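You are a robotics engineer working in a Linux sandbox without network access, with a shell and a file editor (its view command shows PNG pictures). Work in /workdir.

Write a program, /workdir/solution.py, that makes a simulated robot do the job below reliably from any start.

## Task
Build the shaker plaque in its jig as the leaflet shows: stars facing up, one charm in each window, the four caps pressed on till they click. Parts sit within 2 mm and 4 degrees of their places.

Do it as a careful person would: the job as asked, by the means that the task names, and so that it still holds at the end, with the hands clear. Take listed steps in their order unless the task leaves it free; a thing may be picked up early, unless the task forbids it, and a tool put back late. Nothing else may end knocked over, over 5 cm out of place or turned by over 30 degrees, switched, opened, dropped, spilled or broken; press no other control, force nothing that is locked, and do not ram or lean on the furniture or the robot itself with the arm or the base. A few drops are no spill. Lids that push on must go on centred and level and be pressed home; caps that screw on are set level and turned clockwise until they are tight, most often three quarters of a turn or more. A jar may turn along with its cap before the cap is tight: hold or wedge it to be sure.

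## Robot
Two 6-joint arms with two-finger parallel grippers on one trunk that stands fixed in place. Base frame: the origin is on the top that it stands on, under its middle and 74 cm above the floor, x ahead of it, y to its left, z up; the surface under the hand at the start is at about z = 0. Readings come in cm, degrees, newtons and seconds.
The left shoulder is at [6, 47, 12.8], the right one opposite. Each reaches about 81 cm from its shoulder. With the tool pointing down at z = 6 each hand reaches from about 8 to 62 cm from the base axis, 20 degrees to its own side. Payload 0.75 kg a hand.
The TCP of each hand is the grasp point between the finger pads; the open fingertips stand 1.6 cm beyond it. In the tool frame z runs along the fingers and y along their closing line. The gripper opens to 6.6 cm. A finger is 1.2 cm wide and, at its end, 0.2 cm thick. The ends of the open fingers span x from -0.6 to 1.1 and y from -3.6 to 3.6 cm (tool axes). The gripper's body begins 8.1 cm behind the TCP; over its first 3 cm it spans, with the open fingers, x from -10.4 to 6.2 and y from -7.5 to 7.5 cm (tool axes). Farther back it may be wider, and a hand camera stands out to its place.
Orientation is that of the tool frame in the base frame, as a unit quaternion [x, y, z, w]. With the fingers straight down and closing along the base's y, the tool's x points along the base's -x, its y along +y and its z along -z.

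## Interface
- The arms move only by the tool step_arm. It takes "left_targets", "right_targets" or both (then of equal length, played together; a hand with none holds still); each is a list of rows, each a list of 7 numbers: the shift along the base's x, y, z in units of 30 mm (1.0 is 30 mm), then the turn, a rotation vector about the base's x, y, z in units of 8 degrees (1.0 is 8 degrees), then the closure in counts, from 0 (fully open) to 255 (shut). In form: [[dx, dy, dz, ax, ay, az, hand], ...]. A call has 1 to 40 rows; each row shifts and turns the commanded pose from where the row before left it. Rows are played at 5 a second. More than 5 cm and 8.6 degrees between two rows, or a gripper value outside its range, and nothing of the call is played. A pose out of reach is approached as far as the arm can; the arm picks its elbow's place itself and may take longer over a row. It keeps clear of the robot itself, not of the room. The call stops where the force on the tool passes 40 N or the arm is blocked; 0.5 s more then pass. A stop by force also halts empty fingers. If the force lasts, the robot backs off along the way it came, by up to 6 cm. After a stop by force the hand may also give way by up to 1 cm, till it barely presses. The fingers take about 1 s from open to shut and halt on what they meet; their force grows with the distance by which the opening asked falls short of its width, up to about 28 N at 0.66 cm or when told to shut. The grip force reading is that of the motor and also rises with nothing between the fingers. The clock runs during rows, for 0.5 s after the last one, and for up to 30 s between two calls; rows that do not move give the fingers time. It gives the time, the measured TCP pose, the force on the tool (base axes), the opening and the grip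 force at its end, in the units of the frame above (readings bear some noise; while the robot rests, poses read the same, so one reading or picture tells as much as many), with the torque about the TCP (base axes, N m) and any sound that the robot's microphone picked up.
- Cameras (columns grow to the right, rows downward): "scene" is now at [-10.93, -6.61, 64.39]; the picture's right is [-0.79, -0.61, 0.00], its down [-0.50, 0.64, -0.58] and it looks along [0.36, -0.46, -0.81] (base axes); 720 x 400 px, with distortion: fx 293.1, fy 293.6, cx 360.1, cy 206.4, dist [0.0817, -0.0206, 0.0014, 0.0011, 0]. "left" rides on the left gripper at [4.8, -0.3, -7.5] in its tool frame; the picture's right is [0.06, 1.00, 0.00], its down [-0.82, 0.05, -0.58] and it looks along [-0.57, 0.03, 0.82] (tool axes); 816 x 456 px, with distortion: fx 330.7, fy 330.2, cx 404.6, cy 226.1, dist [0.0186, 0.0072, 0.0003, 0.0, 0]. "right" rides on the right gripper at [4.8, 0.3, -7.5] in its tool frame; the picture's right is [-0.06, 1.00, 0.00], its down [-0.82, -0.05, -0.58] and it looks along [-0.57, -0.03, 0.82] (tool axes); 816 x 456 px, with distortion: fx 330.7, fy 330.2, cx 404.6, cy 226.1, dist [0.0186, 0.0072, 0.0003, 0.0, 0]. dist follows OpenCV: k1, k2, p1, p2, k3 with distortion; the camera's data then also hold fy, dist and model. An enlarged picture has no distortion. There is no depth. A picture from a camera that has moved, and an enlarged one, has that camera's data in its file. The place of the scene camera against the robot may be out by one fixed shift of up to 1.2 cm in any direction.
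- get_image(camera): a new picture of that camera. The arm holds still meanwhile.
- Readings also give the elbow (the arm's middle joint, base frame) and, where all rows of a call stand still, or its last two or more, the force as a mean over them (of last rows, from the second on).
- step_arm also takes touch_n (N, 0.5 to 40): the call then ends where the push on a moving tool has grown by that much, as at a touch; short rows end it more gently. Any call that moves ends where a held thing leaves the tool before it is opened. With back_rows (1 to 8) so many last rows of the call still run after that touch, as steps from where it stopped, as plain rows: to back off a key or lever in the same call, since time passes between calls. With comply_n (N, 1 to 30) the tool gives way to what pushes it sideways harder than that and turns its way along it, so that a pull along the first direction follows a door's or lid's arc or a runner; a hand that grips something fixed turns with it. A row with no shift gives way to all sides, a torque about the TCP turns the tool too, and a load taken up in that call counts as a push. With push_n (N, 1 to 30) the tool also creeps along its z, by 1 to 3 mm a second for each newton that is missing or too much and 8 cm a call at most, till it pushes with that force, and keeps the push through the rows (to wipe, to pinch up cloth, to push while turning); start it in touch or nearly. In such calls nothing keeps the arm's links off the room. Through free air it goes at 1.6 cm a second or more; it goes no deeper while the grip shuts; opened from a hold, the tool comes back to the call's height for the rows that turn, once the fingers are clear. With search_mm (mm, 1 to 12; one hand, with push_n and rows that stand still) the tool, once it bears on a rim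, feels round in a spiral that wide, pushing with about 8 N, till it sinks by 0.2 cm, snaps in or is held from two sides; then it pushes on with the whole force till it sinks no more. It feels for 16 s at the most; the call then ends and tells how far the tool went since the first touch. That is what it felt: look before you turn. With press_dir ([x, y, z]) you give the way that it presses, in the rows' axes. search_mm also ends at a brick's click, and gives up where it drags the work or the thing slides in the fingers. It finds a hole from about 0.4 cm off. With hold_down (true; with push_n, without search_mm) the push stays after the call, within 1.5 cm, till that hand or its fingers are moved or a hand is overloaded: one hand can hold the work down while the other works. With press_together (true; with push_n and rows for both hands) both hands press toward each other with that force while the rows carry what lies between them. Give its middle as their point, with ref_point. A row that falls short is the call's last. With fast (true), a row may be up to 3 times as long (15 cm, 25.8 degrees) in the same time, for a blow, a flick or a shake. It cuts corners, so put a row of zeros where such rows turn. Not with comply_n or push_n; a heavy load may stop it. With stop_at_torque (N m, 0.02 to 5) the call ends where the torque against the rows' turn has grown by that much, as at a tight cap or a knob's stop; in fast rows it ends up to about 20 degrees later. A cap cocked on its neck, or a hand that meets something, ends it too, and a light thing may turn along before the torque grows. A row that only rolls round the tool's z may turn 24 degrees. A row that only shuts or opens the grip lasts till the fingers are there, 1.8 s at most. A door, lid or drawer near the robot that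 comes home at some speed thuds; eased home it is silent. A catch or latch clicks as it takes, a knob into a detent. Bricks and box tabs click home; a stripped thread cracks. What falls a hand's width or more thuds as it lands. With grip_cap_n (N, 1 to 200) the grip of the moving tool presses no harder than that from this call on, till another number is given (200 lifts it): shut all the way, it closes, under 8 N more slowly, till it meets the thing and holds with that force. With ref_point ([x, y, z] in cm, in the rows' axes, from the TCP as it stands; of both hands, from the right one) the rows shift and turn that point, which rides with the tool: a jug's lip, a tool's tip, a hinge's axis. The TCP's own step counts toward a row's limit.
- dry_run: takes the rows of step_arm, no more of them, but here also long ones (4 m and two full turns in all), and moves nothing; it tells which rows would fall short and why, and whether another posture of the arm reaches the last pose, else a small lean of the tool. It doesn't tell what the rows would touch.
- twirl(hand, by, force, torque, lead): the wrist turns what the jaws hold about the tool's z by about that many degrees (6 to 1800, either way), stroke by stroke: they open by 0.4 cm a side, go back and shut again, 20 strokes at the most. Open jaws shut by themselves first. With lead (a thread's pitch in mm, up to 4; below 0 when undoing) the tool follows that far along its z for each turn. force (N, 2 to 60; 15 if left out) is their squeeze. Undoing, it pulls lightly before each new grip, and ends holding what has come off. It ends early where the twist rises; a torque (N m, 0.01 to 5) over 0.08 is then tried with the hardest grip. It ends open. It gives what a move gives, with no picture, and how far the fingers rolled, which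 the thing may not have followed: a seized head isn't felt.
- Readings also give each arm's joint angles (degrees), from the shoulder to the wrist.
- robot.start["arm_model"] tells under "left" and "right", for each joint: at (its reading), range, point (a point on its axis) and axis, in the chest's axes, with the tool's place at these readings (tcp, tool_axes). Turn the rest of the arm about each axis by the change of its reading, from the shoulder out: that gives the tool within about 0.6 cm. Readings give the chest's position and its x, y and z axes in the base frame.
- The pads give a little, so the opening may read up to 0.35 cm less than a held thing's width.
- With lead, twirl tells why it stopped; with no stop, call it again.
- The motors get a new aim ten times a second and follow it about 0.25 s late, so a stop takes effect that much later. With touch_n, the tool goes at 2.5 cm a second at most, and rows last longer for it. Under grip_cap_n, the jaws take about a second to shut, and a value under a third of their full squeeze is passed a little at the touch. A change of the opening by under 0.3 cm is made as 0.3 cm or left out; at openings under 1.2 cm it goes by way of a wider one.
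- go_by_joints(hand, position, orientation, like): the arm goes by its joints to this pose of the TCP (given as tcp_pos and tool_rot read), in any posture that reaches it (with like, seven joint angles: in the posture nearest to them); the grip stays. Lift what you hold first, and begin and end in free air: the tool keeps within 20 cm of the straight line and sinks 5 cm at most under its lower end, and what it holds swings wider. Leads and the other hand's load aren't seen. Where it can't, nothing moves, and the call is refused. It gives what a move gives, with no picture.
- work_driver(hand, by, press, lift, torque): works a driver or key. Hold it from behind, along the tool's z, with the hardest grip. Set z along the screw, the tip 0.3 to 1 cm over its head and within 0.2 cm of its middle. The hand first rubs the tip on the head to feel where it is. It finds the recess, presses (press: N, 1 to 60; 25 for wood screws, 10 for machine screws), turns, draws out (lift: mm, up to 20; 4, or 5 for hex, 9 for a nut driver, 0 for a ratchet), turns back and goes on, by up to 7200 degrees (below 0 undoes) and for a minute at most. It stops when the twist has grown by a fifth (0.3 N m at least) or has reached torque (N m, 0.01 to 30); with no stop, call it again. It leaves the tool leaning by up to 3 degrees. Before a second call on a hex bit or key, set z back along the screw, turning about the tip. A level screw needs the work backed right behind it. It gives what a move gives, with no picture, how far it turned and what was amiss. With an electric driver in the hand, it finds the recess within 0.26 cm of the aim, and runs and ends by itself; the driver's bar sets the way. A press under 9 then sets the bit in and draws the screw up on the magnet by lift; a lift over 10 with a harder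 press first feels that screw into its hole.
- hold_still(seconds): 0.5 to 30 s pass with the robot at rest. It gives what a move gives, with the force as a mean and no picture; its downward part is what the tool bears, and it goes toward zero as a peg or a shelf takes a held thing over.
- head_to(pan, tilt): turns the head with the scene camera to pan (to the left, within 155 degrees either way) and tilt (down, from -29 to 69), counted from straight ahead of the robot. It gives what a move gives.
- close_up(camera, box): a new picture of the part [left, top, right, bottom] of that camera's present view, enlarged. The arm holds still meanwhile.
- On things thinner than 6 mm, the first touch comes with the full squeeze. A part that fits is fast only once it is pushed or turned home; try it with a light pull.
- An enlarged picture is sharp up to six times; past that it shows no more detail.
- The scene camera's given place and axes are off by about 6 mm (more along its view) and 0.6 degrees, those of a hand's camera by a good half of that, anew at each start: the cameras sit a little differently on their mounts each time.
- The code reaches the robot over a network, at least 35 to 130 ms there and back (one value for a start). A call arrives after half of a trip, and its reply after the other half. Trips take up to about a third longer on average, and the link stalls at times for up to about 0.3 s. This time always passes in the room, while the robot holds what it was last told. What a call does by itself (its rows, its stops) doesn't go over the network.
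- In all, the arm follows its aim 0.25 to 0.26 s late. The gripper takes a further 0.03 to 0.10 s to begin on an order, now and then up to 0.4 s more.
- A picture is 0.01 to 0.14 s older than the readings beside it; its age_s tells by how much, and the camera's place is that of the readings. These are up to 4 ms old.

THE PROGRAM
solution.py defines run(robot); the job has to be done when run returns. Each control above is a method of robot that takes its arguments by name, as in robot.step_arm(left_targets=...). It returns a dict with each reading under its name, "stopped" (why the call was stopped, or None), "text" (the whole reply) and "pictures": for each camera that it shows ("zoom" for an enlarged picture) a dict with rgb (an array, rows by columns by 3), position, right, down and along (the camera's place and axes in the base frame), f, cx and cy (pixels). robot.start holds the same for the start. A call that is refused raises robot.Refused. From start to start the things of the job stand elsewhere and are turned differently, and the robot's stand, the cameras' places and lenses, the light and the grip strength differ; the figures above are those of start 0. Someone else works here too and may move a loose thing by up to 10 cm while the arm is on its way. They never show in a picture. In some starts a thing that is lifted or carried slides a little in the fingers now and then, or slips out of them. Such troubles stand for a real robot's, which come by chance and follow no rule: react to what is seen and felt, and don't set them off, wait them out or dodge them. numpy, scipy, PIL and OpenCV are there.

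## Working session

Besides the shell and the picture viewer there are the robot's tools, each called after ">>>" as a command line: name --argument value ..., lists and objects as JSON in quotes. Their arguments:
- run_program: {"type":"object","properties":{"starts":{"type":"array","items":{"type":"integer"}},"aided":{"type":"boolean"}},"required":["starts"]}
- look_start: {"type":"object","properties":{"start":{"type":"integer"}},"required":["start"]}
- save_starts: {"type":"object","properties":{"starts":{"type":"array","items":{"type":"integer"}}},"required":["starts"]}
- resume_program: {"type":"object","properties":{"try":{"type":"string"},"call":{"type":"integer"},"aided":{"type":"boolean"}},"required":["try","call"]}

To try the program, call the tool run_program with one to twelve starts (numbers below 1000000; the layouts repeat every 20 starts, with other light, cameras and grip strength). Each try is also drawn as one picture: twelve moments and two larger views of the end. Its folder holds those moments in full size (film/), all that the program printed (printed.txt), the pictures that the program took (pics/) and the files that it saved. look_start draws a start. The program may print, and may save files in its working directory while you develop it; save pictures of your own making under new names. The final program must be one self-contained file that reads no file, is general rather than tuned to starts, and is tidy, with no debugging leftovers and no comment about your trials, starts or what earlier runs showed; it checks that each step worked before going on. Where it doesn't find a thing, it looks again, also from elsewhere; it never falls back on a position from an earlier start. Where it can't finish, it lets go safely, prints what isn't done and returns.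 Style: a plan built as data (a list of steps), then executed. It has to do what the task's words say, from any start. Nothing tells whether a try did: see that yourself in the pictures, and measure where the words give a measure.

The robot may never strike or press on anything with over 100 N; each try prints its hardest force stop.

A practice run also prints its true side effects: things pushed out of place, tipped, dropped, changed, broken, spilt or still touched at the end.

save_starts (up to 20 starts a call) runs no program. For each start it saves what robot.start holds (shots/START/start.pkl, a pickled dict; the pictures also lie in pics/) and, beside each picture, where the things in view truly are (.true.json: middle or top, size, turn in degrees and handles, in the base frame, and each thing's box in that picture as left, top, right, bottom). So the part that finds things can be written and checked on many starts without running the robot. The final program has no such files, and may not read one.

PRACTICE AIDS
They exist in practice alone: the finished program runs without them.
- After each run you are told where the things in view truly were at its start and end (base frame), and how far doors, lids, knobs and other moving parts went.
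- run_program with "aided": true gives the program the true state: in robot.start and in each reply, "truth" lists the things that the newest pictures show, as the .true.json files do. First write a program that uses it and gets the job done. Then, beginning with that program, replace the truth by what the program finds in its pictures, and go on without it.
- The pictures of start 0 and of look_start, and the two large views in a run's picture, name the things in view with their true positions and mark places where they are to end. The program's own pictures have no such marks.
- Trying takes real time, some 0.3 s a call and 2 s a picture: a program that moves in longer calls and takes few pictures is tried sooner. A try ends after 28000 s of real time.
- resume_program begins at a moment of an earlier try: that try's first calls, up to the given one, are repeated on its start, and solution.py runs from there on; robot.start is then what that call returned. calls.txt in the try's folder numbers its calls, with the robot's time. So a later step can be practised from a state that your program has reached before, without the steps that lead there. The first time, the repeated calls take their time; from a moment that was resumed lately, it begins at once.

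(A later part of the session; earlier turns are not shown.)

```bash
cd /workdir; cat src/3_arm.py
```

```text
# ---------------------------------------------------------------- the arm

JOINTS = [0, 1, 3, 4, 5, 6]     # waist, shoulder, elbow, forearm roll, wrist pitch, wrist roll
CAMERA_MOUNT = twist((4.795, 0.288, -7.491, -26.875, -28.52, 90.212))
HAND_IN_TOOL = shift(0.33, 0, 1.6)
FULL_OPENING = 6.6
SAG = np.array([0, 0.5, -0.2, 0, 0.7, 0])
RUN_UP = np.array([0.8, 1.9, 1.3, 1.4, -3.2, 1.2])
STICTION = np.array([0.12, 0, 0.33, 0.18, -0.29, 0.12])
STIFFNESS = np.array([43, 265, 227, 10, 37, 10])      # N m per radian
ELBOW_ROOM = 5.5        # how far the elbow may lean out to the side, where the wall is
ERROR_SPREAD = np.r_[1.5, 1.5, 0.5, 0.5, 0.5, 1.0, np.full(6, 2.5), 0.12, 0.12, 0.12, 0.5, 0.5, 0.5]


class Kinematics:
    def __init__(self, start, side):
        model, chest = start["arm_model"][side], np.array(start["chest position"])
        self.points = np.array(model["point"])[JOINTS] + chest
        self.axes = unit(np.array(model["axis"])[JOINTS])
        self.home = np.array(model["at"])[JOINTS]
        self.low, self.high = np.array(model["range"])[JOINTS].T
        self.tool = pose(squared_up(model["tool_axes"]).T, model["tcp"] + chest)
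        self.shoulder = self.points[1]

    def chain(self, joints):
        T, points, axes = np.eye(4), [], []
        for point, axis, angle in zip(self.points, self.axes, joints - self.home):
            points.append(apply(T, point))
            axes.append(T[:3, :3] @ axis)
            T = T @ shift(*point) @ turn(axis * angle) @ shift(*-point)
        return np.array(points), np.array(axes), T @ self.tool

    def forward(self, joints):
        return self.chain(joints)[2]

    def solve(self, target, joints):
        joints = np.array(joints, float)
        for _ in range(40):
            points, axes, tool = self.chain(joints)
            slopes = np.vstack([np.radians(np.cross(axes, tool[:3, 3] - points)).T, axes.T])
            step = np.linalg.solve(slopes.T @ slopes + 1e-4 * np.eye(6), slopes.T @ gap(target, tool))
            joints += step * min(1, 12 / (np.abs(step).max() + 1e-9))
            if np.abs(step).max() < 1e-3:
                break
        return joints

    def bearing(self, position):
        x, y = position[:2] - self.shoulder[:2]
        return np.degrees(np.arctan2(y, x))

    def radius(self, position):
        return np.linalg.norm(position[:2] - self.shoulder[:2])


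class Arm:
    """Moves the hand to true poses: it corrects for the readings' errors and for the joints' lag."""

    def __init__(self, robot, side):
        self.robot, self.side = robot, side
        self.kinematics = Kinematics(robot.start, side)
        self.errors = np.zeros(18)      # pose of the arm's foot, joint offsets, pose of the camera
        self.hand_in_camera = inverse(CAMERA_MOUNT) @ HAND_IN_TOOL
        self.finger_match = 0.0
        self.camera_biases = []
        self.sightings = []
        self.nudge = np.zeros(6)        # a correction that the next row takes along
        self.closure = 0.0
        self.clicks = 0
        self.read(robot.start)
        self.aim = self.joints

    def read(self, reply):
        side = self.side
        self.reply = reply
        self.tool = pose(Rotation.from_quat(reply[side + "_tool_rot"]).as_matrix(), reply[side + "_tcp_pos"])
        self.joints = self.kinematics.solve(self.tool, np.array(reply[side + "_joint angles"])[JOINTS])
        self.opening = reply[side + "_gripper_width"]
        self.squeeze = reply[side + "_grasp_force"]
        self.force = np.array(reply[side + "_ft_force"])
        self.clicks += any(sound in str(reply.get("heard")) for sound in ("snap", "click"))

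    # -- the calibrated model

    def camera_at(self, joints, errors=None):
        errors = self.errors if errors is None else errors
        foot = shift(*self.kinematics.shoulder)
        return (foot @ twist(errors[:6]) @ inverse(foot) @ self.kinematics.forward(joints + errors[6:12])
                @ CAMERA_MOUNT @ twist(errors[12:]))

    def hand_at(self, joints):
        return self.camera_at(joints) @ self.hand_in_camera

    @property
    def hand(self):
        return self.hand_at(self.joints)

    @property
    def goal(self):
        """Where the hand was last sent."""
        return self.hand_at(self.aim)

    def yaw_at(self, hand):
        """The hand's yaw, counted so that the wrist does not pass its stop."""
        bearing = self.kinematics.bearing(hand[:3, 3])
        return bearing + wrap(np.degrees(np.arctan2(-hand[0, 1], hand[1, 1])) - bearing)

    def joints_for(self, hand, near=None):
        if near is None:
            bearing = self.kinematics.bearing(hand[:3, 3])
            near = np.array([bearing, 5, 100, 0, 70, bearing - self.yaw_at(hand)])
            near[[0, 5]] *= self.kinematics.axes[0, 2], 1
        foot = shift(*self.kinematics.shoulder)
        tool = (foot @ inverse(twist(self.errors[:6])) @ inverse(foot) @ hand
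                @ inverse(CAMERA_MOUNT @ twist(self.errors[12:]) @ self.hand_in_camera))
        return self.kinematics.solve(tool, near + self.errors[6:12]) - self.errors[6:12]

    def elbow_is_clear(self, hand):
        elbow = self.kinematics.chain(self.joints_for(hand))[0][2]
        return abs(elbow[1]) < abs(self.kinematics.shoulder[1]) + ELBOW_ROOM

    def reaches(self, hand, least_bend=33):
        joints = self.joints_for(hand)
        return ((joints > self.kinematics.low + 6).all() and (joints < self.kinematics.high - 6).all()
                and joints[2] > least_bend and joints[4] > 12 and self.elbow_is_clear(hand)
                and np.abs(gap(self.hand_at(joints), hand)).max() < 0.05)

    def calibrate(self, joints, seen, known, covariance):
        """Takes in that a thing whose pose is known was seen at another pose from these joint angles."""
        doubt = covariance + np.diag(np.square([0.015] * 3 + [0.05] * 3))
        weights = np.linalg.cholesky(np.linalg.inv(doubt)).T
        self.sightings.append((joints, inverse(self.camera_at(joints)) @ seen, known, weights))
        mount = gap(inverse(CAMERA_MOUNT) @ HAND_IN_TOOL @ inverse(self.hand_in_camera))

        def misfit(errors):
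            misses = [w @ gap(inverse(T) @ self.camera_at(q, errors) @ local) for q, local, T, w in self.sightings]
            return np.concatenate(misses + [(errors - np.r_[np.zeros(12), mount]) / ERROR_SPREAD])

        self.errors = least_squares(misfit, self.errors, loss="soft_l1", f_scale=2, diff_step=None).x

    # -- moving

    def rows(self, aims, closures):
        tools = [self.kinematics.forward(aim - SAG) for aim in [self.aim, *aims]]
        steps = np.array([gap(b, a) for a, b in zip(tools, tools[1:])])
        steps[0] += self.nudge
        return np.c_[steps / (3, 3, 3, 8, 8, 8), closures].tolist()

    def play(self, aims, closures=None):
        """Sends joint aims as rows."""
        closures = [self.closure] * len(aims) if closures is None else closures
        for first in range(0, len(aims), 40):
            rows = self.rows(aims[first:first + 40], closures[first:first + 40])
            self.read(self.robot.step_arm(**{self.side + "_targets": rows}))
            short = re.search(r"out of reach.*?row (\d+)", self.reply["text"])
            last = first + (int(short.group(1)) if short else len(rows)) - 1
            self.aim, self.closure, self.nudge = np.array(aims[last]), closures[last], np.zeros(6)
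            if self.reply["stopped"]:
                self.aim, self.nudge = self.joints, gap(self.kinematics.forward(self.joints - SAG), self.tool)
                raise Setback(f"the arm stopped: {self.reply['stopped']}")
            if short:
                raise Setback("the arm cannot reach that far")

    def lifted(self, hand, z=0.0):
        """The pose at least this high, moved towards the middle of the arm's range if it is out of reach."""
        hand = shift(z=max(z - hand[2, 3], 0)) @ hand
        outward = heading(self.kinematics.bearing(hand[:3, 3]))
        while not 30 < (radius := self.kinematics.radius(hand[:3, 3])) < 45 and not self.reaches(hand, 28):
            hand = shift(*outward * np.sign(38 - radius)) @ hand
        return hand

    def may_go(self, hand):
        """Whether the arm reaches a pose from above and stays clear of the robot, with some room to spare."""
        if not self.reaches(hand) or not self.elbow_is_clear(shift(z=8) @ hand):
            return False
        inward = shift(*-0.6 * heading(self.kinematics.bearing(hand[:3, 3])))
        way = self.way(self.goal, self.lifted(hand, hand[2, 3] + 8), 100, 200) + [inward @ hand]
        rows = self.rows([self.joints_for(T) for T in way], [self.closure] * len(way))
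        text = self.robot.dry_run(**{self.side + "_targets": rows})["text"]
        if "fall short" in text: note("   dry", len(rows), text)
        return "fall short" not in text or f"row {len(rows)}" not in text

    def way(self, start, end, speed, spin=35.0):
        """Hand poses, a row apart, with a gentle start and stop, in a straight line that bends round the arm's foot."""
        ends = start[:3, 3], end[:3, 3]
        yaws = self.yaw_at(start), self.yaw_at(end)
        leans = [gap(inverse(pointing_down(T[:3, 3], yaw)) @ T)[3:] for T, yaw in zip((start, end), yaws)]
        seconds = max(np.linalg.norm(ends[1] - ends[0]) / speed,
                      (abs(yaws[1] - yaws[0]) + np.linalg.norm(leans[1] - leans[0])) / spin)
        count = int(seconds * 5 * 1.25) + 2
        pace = np.minimum(np.minimum(np.arange(count) + 0.5, np.arange(count)[::-1] + 0.5), max(count / 6, 0.5))
        nearest = min(24, *map(self.kinematics.radius, ends))
        poses = []
        for share in np.cumsum(pace) / pace.sum():
            position, yaw, lean = (a + share * (b - a) for a, b in (ends, yaws, leans))
            position += max(nearest - self.kinematics.radius(position), 0) * heading(self.kinematics.bearing(position))
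            poses.append(pointing_down(position, yaw) @ turn(lean))
        return poses

    def move(self, *targets, speed=12.0):
        joints, start, aims = self.aim, self.goal, []
        for target in targets:
            for hand in self.way(start, target, speed):
                joints = self.joints_for(hand, joints)
                aims.append(joints)
            start = target
        self.play(aims + aims[-1:] * 2)

    def rise(self, z, speed=8.0):
        if self.goal[2, 3] < z - 0.1:
            self.move(self.lifted(self.goal, z), speed=speed)

    def travel(self, target, height, speed=12.0):
        """Goes to a pose, crossing the table no lower than this height."""
        start, stops = self.goal, []
        if distance(start, target) > 1.5 or abs(self.yaw_at(start) - self.yaw_at(target)) > 10:
            stops = [self.lifted(T, height) for T in (start, target) if T[2, 3] < height - 0.2]
        self.move(*stops, target, speed=speed)
        if np.linalg.norm(gap(self.hand, target)[:3]) > 3:
            self.aim = self.joints
            raise Setback("the arm did not get there")

    def off_course(self, target, span=0.0):
        """How far sinking would take the hand past a pose, and points that far along the hand's x."""
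        probes = np.array([(-span, 0, 0), (span, 0, 0)])
        misses = apply(self.hand, probes) - apply(target, probes)
        slope = self.shoulder_slope()[:3]
        return np.linalg.norm(misses - misses[:, 2:] * slope / slope[2], axis=1).max()

    def settle(self, target, tolerance, span=0.0, tries=14):
        """Brings the hand onto a pose in free air, ready to sink from there.

        The joints stick, so each try comes in from above and from the same side, leaves all joints but
        the shoulder free of strain, and corrects the miss of the try before. The first try stays higher.
        """
        run_up = [STICTION - RUN_UP * share for share in np.r_[0.5, 1, 1, np.linspace(0.88, 0, 8), 0]]
        for attempt in range(tries):
            goal = target if attempt or abs(self.hand[2, 3] - target[2, 3]) < 0.3 else shift(z=0.8) @ target
            joints = self.joints_for(goal, self.joints)
            self.play([joints + offset for offset in run_up + [0, 0]])
            miss, off = gap(self.hand, goal), self.off_course(goal, span)
            note("   try", miss, off)
            if np.abs(miss).max() > 4 or (miss[2] > 0.15 and self.force[2] > 6):
                raise Setback("something is in the way of the hand")
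            level = abs(miss[2]) + span * np.radians(np.linalg.norm(miss[3:5])) < 0.18
            if goal is target and level and off < tolerance * (1 + attempt / tries):
                return
            self.nudge = gap(self.kinematics.forward(joints), self.tool) * max(0.75 ** attempt, 0.4)
        if off > 4 * tolerance or abs(miss[2]) > 0.5:
            raise Setback("the hand did not line up")

    def sink(self, depth):
        """Lowers the hand by the shoulder alone, so that the other joints stay where they stick."""
        step = np.eye(6)[1] * depth / -self.shoulder_slope()[2]
        count = max(int(abs(depth) / 0.08), 2)
        self.play([self.aim + step * share for share in np.r_[np.arange(1, count + 1) / count, 1]])

    def shoulder_slope(self, joints=None):
        joints = self.joints if joints is None else joints
        return gap(self.hand_at(joints + np.eye(6)[1]), self.hand_at(joints))

    def over(self, target, height):
        """The pose from which sinking by this height leads onto the target."""
        joints = self.joints_for(target)
        return self.hand_at(joints + np.eye(6)[1] * height / self.shoulder_slope(joints)[2])

    def sink_to(self, z):
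        """Sinks to a height without forcing the way, and returns how far above it the hand stays."""
        force = self.force[2]
        for most in (2.0, 0.2):
            if self.hand[2, 3] - z > 0.06 and self.force[2] < force + 5:
                self.sink(min(self.hand[2, 3] - z, most))
        return self.hand[2, 3] - z

    def press(self, forces):
        """Pushes straight down with these forces in turn until something clicks, then eases off."""
        points, axes, _ = self.kinematics.chain(self.joints + self.errors[6:12])
        levers = np.cross(axes, self.hand[:3, 3] - points)[:, 2] / 100
        rest, per_newton, clicks = self.aim, np.degrees(-levers / STIFFNESS), self.clicks
        for force in forces:
            self.play([rest + per_newton * force] * 3)
            note("   press", force, self.hand[:3, 3], self.force, self.clicks)
            if self.clicks > clicks or self.force[2] > 34:
                break
        self.play([rest + per_newton * force * share for share in (0.7, 0.4, 0.15, 0.15)])

    def drag(self, change):
        """Slides the fingertips, which bear lightly on something, by this level change of pose."""
        level = np.array([1, 1, 0, 0, 0, 1])
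        start, goal, rest = self.hand, self.goal, self.aim
        wanted, asked = gap(change @ start, start) * level, np.zeros(6)

        def aim_at(offset):
            return self.joints_for(shift(*offset[:3]) @ pose(turn(offset[3:])[:3, :3] @ goal[:3, :3], goal[:3, 3]), rest)

        for _ in range(12):
            left = wanted - gap(self.hand, start) * level
            note("   drag", left, asked, self.force, self.hand[2, 3])
            if np.linalg.norm(left[:2]) < 0.05 and abs(left[5]) < 1:
                break
            asked += left * min(0.7, 0.35 / (np.linalg.norm(left[:2]) + 1e-6), 12 / (abs(left[5]) + 1e-6))
            if np.linalg.norm(asked[:2] - wanted[:2] + left[:2]) > 1.5:
                break
            self.play([aim_at(asked)] * 2)
        self.play([aim_at(gap(self.hand, start) * level)] * 2)

    def set_opening(self, opening, rows=3):
        closure = 255 * (1 - np.clip(opening, 0, FULL_OPENING) / FULL_OPENING)
        closures = list(np.linspace(self.closure, closure, rows + 1)[1:]) + [closure]
        self.play([self.aim] * len(closures), closures)

    # -- looking

    def find_fingers(self, view):
        """Learns where the fully open fingers are in front of the camera, if this view is the best so far."""
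        starts = [None] + [(x, y, z, 0, 0, 0) for x in (-0.6, 0.6) for y in (-0.6, 0.6) for z in (-0.6, 0.6)]
        fit = fit_pose([view], lambda eye: finger_edges(eye, FULL_OPENING),
                       view.pose @ inverse(CAMERA_MOUNT) @ HAND_IN_TOOL, [0.5] * 3 + [0.3] * 3,
                       (1.0, 0.7, 0.4, 0.2, 0.1, 0.06), starts)
        if fit.agreement[0] > self.finger_match:
            self.finger_match, self.hand_in_camera = fit.agreement[0], inverse(view.pose) @ fit.poses[0]

    def view(self, picture, find_fingers=False):
        tool = camera_pose(picture) @ inverse(CAMERA_MOUNT)
        self.camera_biases.append(gap(self.tool, tool))
        bias = np.median(self.camera_biases, axis=0)
        tool = pose(turn(bias[3:])[:3, :3] @ tool[:3, :3], tool[:3, 3] + bias[:3])
        joints = self.kinematics.solve(tool, self.joints)
        view = View(picture, self.camera_at(joints))
        if find_fingers:
            self.find_fingers(view)
        view.joints, view.hand = joints, self.hand_at(joints)
        for hull in FINGER_HULLS:
            for side in (1, -1):
                view.cover(apply(view.hand, (hull + (0, self.opening / 2, 0)) * (1, side, 1)), 0.08)
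        return view

    def look(self, find_fingers=False):
        return self.view(self.robot.get_image(camera=self.side)["pictures"][self.side], find_fingers)

    def zoom(self, wide, points):
        return self.view(self.robot.close_up(camera=self.side, box=wide.box(points))["pictures"]["zoom"])
```

```bash
cd /workdir; sed -n 1,400p src/4_job.py
```

```text
# ---------------------------------------------------------------- the plaque in its jig

CHARMS = {STAR: -4, HEART: 0, DISC: 4}      # where each one's window is along the plaque
POST_PLAY = (-0.1, -0.05, 0, 0.05, 0.1)


class Plaque:
    """What has been built so far."""

    def __init__(self, jig):
        self.jig = self.back = jig
        self.layers = []
        self.caps = []

    @property
    def top(self):
        return BACK_TOP + sum(layer.height for layer in self.layers)

    def seat(self, layer):
        return self.back @ shift(z=seat_height(layer))

    def ground(self, points, margin=0.0):
        """The height of the table, the jig or the plaque under these points; margin widens all that stands up."""
        x, y = np.abs(apply(inverse(self.back), points)[:, :2]).T
        z = np.where((x < 10 + margin) & (y < 4 + margin), JIG_TOP, 0.0)
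        z[(x < 8 + margin) & (y < 2.5 + margin)] = self.top
        if self.layers[-1:] in ([SPACER], [FRONT]):
            z[np.maximum(np.minimum(x, np.abs(x - 4)), y) < WINDOW / 2 - margin] -= self.layers[-1].height
        z[np.hypot(x - POSTS[-1, 0], y - POSTS[-1, 1]) < POST_RADIUS + margin] = POST_TOP
        for cap in self.caps:
            z[np.linalg.norm(points[:, :2] - cap[:2, 3], axis=1) < CAP.radius + margin] = self.top + CAP.height
        return z

    def clash(self, points):
        """How deep these points go into the table, the jig or the plaque."""
        return max((self.ground(points, 0.1) - points[:, 2]).max(), 0)

    def may_bear(self, part, place, slack):
        """Whether a loose part could lie like this."""
        middle = apply(place, [(0, 0, part.height / 2)])
        if middle[0, 2] < self.ground(middle, -0.5)[0] - slack:
            return False
        lowest = apply(place, part.corners())[:, 2].min()
        return lowest > -slack and (part.is_layer or lowest < self.ground(middle, part.radius + 0.3)[0] + slack)

    def fit(self, views, guess, spread, reaches):
        """Fits the jig and the plaque's back, which has a little play in it."""
        def place(values):
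            jig = guess @ twist(values[:6])
            return [jig, jig @ flat(values[6], values[7], 0, values[8])]

        shapes = [lambda eye: jig_edges(eye, self.top), lambda eye: post_edges(eye, self.top)]
        return fit_edges(views, shapes, place, np.r_[spread, 0.05, 0.05, 0.3], reaches)

    def seated_pose(self, layer, views):
        """Where a layer on the posts is, as these views show it."""
        fit = fit_pose(views, layer.edges, self.seat(layer), (0.2, 0.2, 0.1, 0.15, 0.15, 0.4),
                       (0.35, 0.22, 0.12, 0.06))
        note("seated", fit.agreement, fit.values)
        return fit.poses[0] if fit.agreement[0] > 0.5 else self.seat(layer)

    def post_tip(self, index, views):
        """The tip of a post, as a wide and an enlarged view show it."""
        post = self.seated_pose(FRONT, views) @ shift(*POSTS[index], -seat_height(FRONT))
        fit = fit_pose(views[1:], lambda eye: post_edges(eye, self.top, [(0, 0)]), post,
                       (0.1, 0.1, 0.01, 0.01, 0.01, 0.01), (0.06, 0.04, 0.03),
                       [(x, y, 0, 0, 0, 0) for x in POST_PLAY for y in POST_PLAY])
        note("post", fit.agreement, fit.values)
        return (fit.poses[0] if fit.agreement[0] > 0.6 else post) @ shift(z=POST_TOP)

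    def is_seated(self, layer, sighting):
        miss = gap(aligned(layer, sighting.place, self.seat(layer)), self.seat(layer))
        note("laid", miss)
        if np.abs(miss[:2]).max() > 0.5 or miss[2] > 0.25 or np.abs(miss[3:]).max() > 2:
            return False
        rims = apply(self.back, [(x, y, 0) for x in np.arange(-6, 6.1, 0.5) for y in (-2.05, 2.05)])
        note("tint", np.median(sighting.chart.values(sighting.chart.red, rims)))
        return layer is not PANE or np.median(sighting.chart.values(sighting.chart.red, rims)) < -0.02


def aligned(part, place, like):
    """The place, turned by one of the part's symmetries to come nearest to another pose."""
    turned = wrap(yaw_of(inverse(place) @ like))
    return place @ turn((0, 0, part.symmetry * round(turned / part.symmetry) if part.symmetry else turned))


def tumbles(part):
    """The ways in which a dropped part may have turned about its middle."""
    if part.is_layer:
        turns = [(roll, pitch, 0) for roll in (0, -22, 22, -45, 45) for pitch in (0, -8, 8)]
    elif part is CAP:
        turns = [(0, 0, 0), (180, 0, 0)] + [90 * heading(yaw) for yaw in range(0, 360, 30)]
    else:
        turns = [(0, 0, 0)] + [22 * heading(yaw) for yaw in range(0, 360, 45)]
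    return [shift(z=part.height / 2) @ turn(vector) @ shift(z=-part.height / 2) for vector in turns]


# ---------------------------------------------------------------- grips

@dataclass(eq=False)
class Grip:
    """A way to hold a part."""
    width: float
    hand: np.ndarray    # the hand's pose in the part's axes
    cost: float = 0.0

    @property
    def opening(self):
        return min(self.width + 1.6, FULL_OPENING)


def tip_drop(lean):
    """How far the lower corner of a leaning fingertip lies under its middle."""
    return 0.5 * abs(np.sin(np.radians(lean)))


LEANS = (0, 10, 20, 30, 42, -10, -20, -30)
ROUND = range(0, 360, 15)
ACROSS = [Grip(5.0, pointing_down((0, 0, 0.05), yaw)) for yaw in (0, 180)]
GRIPS = {
    BOARD: ACROSS,
    SPACER: [Grip(4.8, pointing_down((0, 0, 0.4), yaw, lean)) for yaw in (-90, 90) for lean in (0, -10, -20)],
    PANE: ACROSS,
    FRONT: ACROSS,
    STAR: [Grip(2.25, pointing_down(0.165 * heading(yaw + 90) + 0.55 * UP, yaw + flip, lean))
           for yaw in range(0, 360, 72) for flip in (0, 180) for lean in LEANS],
    HEART: [Grip(2.08, pointing_down((0, 0, 0.55), yaw, lean)) for yaw in (0, 180) for lean in LEANS]
           + [Grip(2.3, pointing_down((0, 0.4, 0.55), yaw, lean), 60) for yaw in (-90, 90) for lean in LEANS],
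    DISC: [Grip(2.3, pointing_down((0, 0, 0.55), yaw, lean)) for yaw in ROUND for lean in LEANS],
    CAP: [Grip(1.44, pointing_down((0, 0, depth + tip_drop(lean)), yaw, lean), cost)
          for yaw in ROUND for lean in LEANS for depth, cost in ((0.15, 0), (0.55, 50))],
}
GRIPPER_BODY = np.array([(x, side * y, z) for side in (-1, 1)
                         for x, y, z in ((0, 7.5, -9.7), (-10.4, 3, -9.7), (6.2, 3, -9.7), (0, 5.8, -5))])
FINGER_ROOM = np.array([(x, y, 0) for x in np.linspace(-1.1, 0.9, 6) for y in np.linspace(0.3, 2, 6)])


def is_toppled(place):
    return tilt_of(place) > 50


def toppled_grips(place):
    """Grips on a cap that is not upright; the cheap ones lean so that the wrist can then stand it up."""
    middle = apply(place, (0, 0, 0.55))
    to_top = np.degrees(np.arctan2(place[1, 2], place[0, 2]))
    if tilt_of(place) > 135:
        choices = [(2 * CAP.radius, yaw, lean, 0) for yaw in ROUND for lean in LEANS]
    else:
        choices = ([(2 * CAP.radius, 0, lean, 8 * max(lean + 20, 0)) for lean in LEANS]
                   + [(2 * CAP.radius, 180, lean, 6 * (42 - lean)) for lean in LEANS]
                   + [(CAP.height, yaw, lean, 300) for yaw in (-90, 90) for lean in LEANS])
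    return [Grip(width, inverse(place) @ pointing_down(middle, to_top + yaw, lean) @ shift(z=0.3), cost)
            for width, yaw, lean, cost in choices]


def gripper_points(width, opening):
    """Points of the gripper's body, and of the space that the fingers sweep between these openings."""
    finger = np.array([(x, y, -h) for h in (0, 0.4, 0.8, 1.3, 2, 3, 4)
                       for x in np.linspace(-0.5 - 0.4 * h, 0.5 + 0.19 * h, 5)
                       for y in np.linspace(width / 2 + 0.11 * h, opening / 2 + 0.2 + 0.46 * h, 5)])
    return np.vstack([finger, finger * (1, -1, 1), GRIPPER_BODY])


@dataclass
class Sighting:
    """A part as the hand camera saw it, with a chart of what else lies round it."""
    place: np.ndarray
    views: list = None
    chart: Chart = None
    clutter: np.ndarray = None

    def crowding(self, hand, width):
        """The share of the room for the fingers that other things take up."""
        if self.chart is None:
            return 0.0
        finger = FINGER_ROOM + (0, width / 2, 0)
        return self.chart.values(self.clutter, apply(hand, np.vstack([finger, finger * (1, -1, 1)]))).mean()


@dataclass
class Load:
    """A part in the fingers."""
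    part: Part
    grip: Grip
    held: np.ndarray        # its pose in the hand's frame
    origin: np.ndarray      # where it was picked up


# ---------------------------------------------------------------- the job

TRAVEL_HEIGHT = 8.0
CARRY_HEIGHT = POST_TOP + 1.5
PARKED = pointing_down((29, -46, 29), 0)
LEFT_PARKED = {"position": [34, 45, 26], "orientation": [0, 1, 0, 0], "like": [4, -12, 0, 98, 0, 94, 4]}
CALIBRATION_POSES = (   # where the fingertips are from the jig's middle; the hand's yaw and lean
    ((0, -7, 15), 90, 0), ((0, -6, 8), 90, 0), ((3, -6, 10), 130, 0), ((-3, -3, 10), 45, 0), ((0, 0, 9), 0, 0),
    ((-4, 0, 14), 0, 15), ((0, 7, 9), -70, 0),
)
LOOKOUTS = ((28, -30, 90), (24, -24, 0), (28, -45, 0), (22, -14, 90), (34, -12, 45), (18, -26, 90), (32, -40, -45),
            (34, -18, 170), (30, -12, -70))
OTHER_HEIGHTS = (0.0, 0.7, 1.5, 2.3, 3.2, 4.0, 4.7)
ATTEMPTS = 6


def viewpoint(part, place, yaw):
    """A hand pose from which the camera sees the whole of a long part."""
    behind = -((apply(place, part.corners()) - place[:3, 3]) @ heading(yaw)).min()
    height = max(TRAVEL_HEIGHT, place[2, 3] + 6)
    return pointing_down(place[:3, 3] * (1, 1, 0) - max(behind - 3.8, 0) * heading(yaw) + height * UP, yaw)


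class Job:
    def __init__(self, robot):
        self.robot = robot
        self.arm = Arm(robot, "right")
        self.room = self.plaque = None
        self.leads = {}         # for each part, the places at which it may lie
        self.load = None
        self.clicks_before = 0

    # -- getting ready

    def clear_view(self):
        if self.arm.reply["left_tcp_pos"][1] < 30:
            self.arm.read(self.robot.go_by_joints(hand="left", **LEFT_PARKED))
            if self.arm.reply["left_tcp_pos"][1] < 30:
                raise Setback("the left arm is in the way")
        self.park()

    def park(self):
        self.arm.travel(PARKED, 16, speed=16)

    def survey(self):
        views = head_views(self.robot)
        self.room = Room(views)
        self.plaque = Plaque(self.room.jig)
        for part in GRIPS:
            self.leads[part] = self.spot(views, part, len(POSTS) if part is CAP else 1)

    def calibrate(self):
        arm, jig = self.arm, self.plaque.jig
        for offset, yaw, lean in CALIBRATION_POSES:
            arm.travel(pointing_down(jig[:3, 3] + offset, yaw, lean), TRAVEL_HEIGHT)
            view = arm.look(find_fingers=True)
            chart = Chart([view], jig[:2, 3] - 16, jig[:2, 3] + 16, JIG_TOP, 5)
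            _, guess = chart.find(JIG, yaw_of(jig) + np.arange(-10, 11, 2))[0]
            fit = self.plaque.fit([view], guess, (0.7, 0.7, 0.7, 3, 3, 3), (1.2, 0.8, 0.5, 0.3, 0.15, 0.1))
            note("calib", fit.agreement, gap(fit.poses[0], jig), fit.values[6:], arm.finger_match)
            if fit.agreement[0] > 0.5:
                arm.calibrate(view.joints, fit.poses[0], jig, np.linalg.inv(fit.information)[:6, :6])
        note("errors", arm.errors)
        if len(arm.sightings) < 5 or arm.finger_match < 0.6:
            raise Setback("the hand camera does not make out the jig and the fingers")

    # -- looking at parts

    def lookalikes(self, chart, part):
        """A mask of the cells taken up by known things that could pass for a loose part."""
        mask = np.zeros(chart.seen.shape, bool)
        if part is CAP:
            for place in self.plaque.caps:
                mask |= chart.shadow(CAP, place, 0.3)
            for place in [] if self.plaque.layers else self.leads[STAR]:
                mask |= chart.shadow(STAR, place, 0.3)
        return mask

    def spot(self, views, part, count):
        """The places at which a part most likely shows in these views of the table."""
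        chart = table_chart(views, part)
        found = chart.find(part, count=count, ignore=self.room.big_things(chart) | self.lookalikes(chart, part))
        note("spot", part.name, [(round(s, 2), T[:2, 3].round(1).tolist(), round(yaw_of(T))) for s, T in found])
        likely = max(0.12 if part.is_layer else 0.3, 0.5 * found[0][0])
        return [place for score, place in found if score > likely]

    def measure(self, part, guess):
        """Looks for a part near a place from where the hand is. Returns a Sighting, or None."""
        arm = self.arm
        wide = arm.look()
        reach = part.radius + (4 if part.is_layer else 3)

        def by_colour(z):
            chart = Chart([wide], guess[:2, 3] - reach, guess[:2, 3] + reach, z + part.height,
                          6 if part.is_layer else 16)
            return chart, *chart.find(part, ignore=self.lookalikes(chart, part))[0]

        def by_edges(starts, spread):
            fits = [fit_pose(views[-1:], part.edges, T, spread, (0.5, 0.3, 0.15, 0.08, 0.04)) for T in starts]
            return [fit for fit in fits if self.plaque.may_bear(part, fit.poses[0], 0.4)]

        chart, score, seen = by_colour(guess[2, 3])
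        if score < 0.05:
            return None
        views = [wide] if part.is_layer else [wide, arm.zoom(wide, apply(seen, part.corners() * 1.8))]
        fits = by_edges([seen, guess], (0.3, 0.3, 0.165, 0.3, 0.3, 4))
        if not any(fit.agreement[0] > 0.78 for fit in fits):
            starts = [seen @ tumble for seen in (by_colour(z)[2] for z in OTHER_HEIGHTS) for tumble in tumbles(part)]
            others = by_edges([T for T in starts if self.plaque.may_bear(part, T, 0.8)], (0.4, 0.4, 0.5, 9, 9, 6))
            fits += [fit for fit in others if all(fit.agreement[0] > plain.agreement[0] + 0.06 for plain in fits)]
        fit = max(fits, key=lambda fit: fit.agreement[0], default=None)
        if fit: note("measure", part.name, score, fit.agreement, len(fits), fit.poses[0][:3, 3], yaw_of(fit.poses[0]), tilt_of(fit.poses[0]))
        if fit is None or fit.agreement[0] < 0.6:
            return None
        place = fit.poses[0]
        place = aligned(part, level(place) if tilt_of(place) < 2 else place, guess)
        clutter = chart.seen & ((chart.vividness > 0.15) | (chart.light > 0.3)) & ~chart.shadow(part, place, 0.3)
        return Sighting(place, views, chart, clutter & ~chart.shadow(JIG, self.plaque.jig, 0.3))

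    def scout(self, part, x, y, yaw):
        """The places at which the hand camera sees a part from high over the table, the nearest first."""
        self.arm.travel(self.arm.lifted(pointing_down((x, y, 17), yaw)), TRAVEL_HEIGHT)
        ahead = shift(x, y) @ shift(*7 * heading(yaw))
        return sorted(self.spot([self.arm.look()], part, 3 if part is CAP else 1), key=lambda T: distance(T, ahead))

    def places_to_look(self, part):
        """Yields where a part may be: where it was last seen, round there, as the head sees it, anywhere."""
        leads = self.leads[part]
        while leads:
            last = leads.pop(0)
            yield last
            yaw = self.arm.kinematics.bearing(last[:3, 3])
            yield from (T for T in self.scout(part, *(last[:3, 3] - 7 * heading(yaw))[:2], yaw) if distance(T, last) < 14)
        self.park()
        yield from self.spot(head_views(self.robot), part, 1 if part.is_layer else 4)
        for lookout in LOOKOUTS:
            yield from self.scout(part, *lookout)

    def go_and_measure(self, part, guess):
        arm = self.arm
        guess = guess if part.is_layer else level(guess)
        grip = self.choose_grip(part, Sighting(level(guess)))
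        if grip is None:
            return None
        hand = level(guess) @ grip.hand
        lookout = viewpoint(part, guess, arm.yaw_at(hand)) if part.is_layer else hand @ shift(z=-7.5)
        arm.travel(arm.lifted(lookout), TRAVEL_HEIGHT)
        return self.measure(part, guess)

    def find(self, part):
        """Goes over a loose part and measures it."""
        for guess in self.places_to_look(part):
            sighting = self.go_and_measure(part, guess)
            if sighting and part.is_layer and np.linalg.norm(gap(sighting.place, guess)[:3]) > 2:
                sighting = self.go_and_measure(part, sighting.place)
            if sighting:
                self.leads[part] = [sighting.place] + [T for T in self.leads[part] if distance(T, sighting.place) > 2]
                return sighting
        raise Setback(f"the {part.name} is nowhere to be seen within reach")

    def look_again(self, part):
        """Measures a part at the place where it was last seen or put."""
        sighting = self.measure(part, self.leads[part][0])
        if sighting is None:
            raise Setback(f"the {part.name} is not where it should be")
        self.leads[part][0] = sighting.place
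        return sighting

    def look_at_posts(self, yaw):
        arm, plaque = self.arm, self.plaque
        arm.travel(viewpoint(JIG, plaque.jig, yaw), TRAVEL_HEIGHT)
        wide = arm.look()
        ends = [apply(plaque.jig, raised(rectangle(5, 9, x), 3)) for x in (-8, 8)]
        views = [wide] + [arm.zoom(wide, end) for end in ends]
        fit = plaque.fit(views, plaque.jig, (0.1, 0.1, 0.1, 0.2, 0.2, 0.3), (0.3, 0.15, 0.08, 0.05))
        note("posts", fit.agreement, fit.values)
        if fit.agreement.min() > 0.4:
            plaque.back = fit.poses[1]

    def look_past_load(self, around):
        """A wide and an enlarged view, without the parts that the load hides."""
        wide = self.arm.look()
        views = [wide, self.arm.zoom(wide, around)]
        for view in views:
            view.cover(apply(view.hand @ self.load.held, self.load.part.corners()), 0.05)
        return views

    def in_hand(self):
        """Measures the part in the fingers. Returns how far it has moved since it was last measured."""
        arm, load = self.arm, self.load
        part = load.part
        wide = arm.look()
        guess = wide.hand @ load.held
        if part.is_layer:
            spread = (0.3, 0.2, 0.15, 1.5, 2, 1.5)
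            ends = [apply(guess, raised(rectangle(6, 6.5, x), 0)) for x in (-6, 6)]
            views = [wide] + [arm.zoom(wide, end) for end in ends if wide.shows(wide.pixels(end)).any()
                              and apply(inverse(wide.hand), end)[:, 0].mean() < 4]
        else:
            spread = (0.15, 0.15, 0.1, 1.5, 1.5, 0.01) if part is CAP else (0.15, 0.15, 0.08, 0.5, 0.5, 6)
            views = [arm.zoom(wide, apply(guess, part.corners() * 1.7))]

        def settled(fit):
            return fit.poses[0] if part.symmetry else aligned(part, fit.poses[0], guess)

        def moves(fit):
            return apply(settled(fit), part.corners()) - apply(guess, part.corners())

        reaches = (0.45, 0.25, 0.15, 0.08, 0.04)
        fits = [fit_pose(views, part.edges, guess, spread, reaches[first:]) for first in (0, 2)]
        if max(fit.agreement[0] for fit in fits) < 0.8:
            slid = [wide.hand @ twist((x, 0, z, 0, pitch, 0)) @ load.held
```

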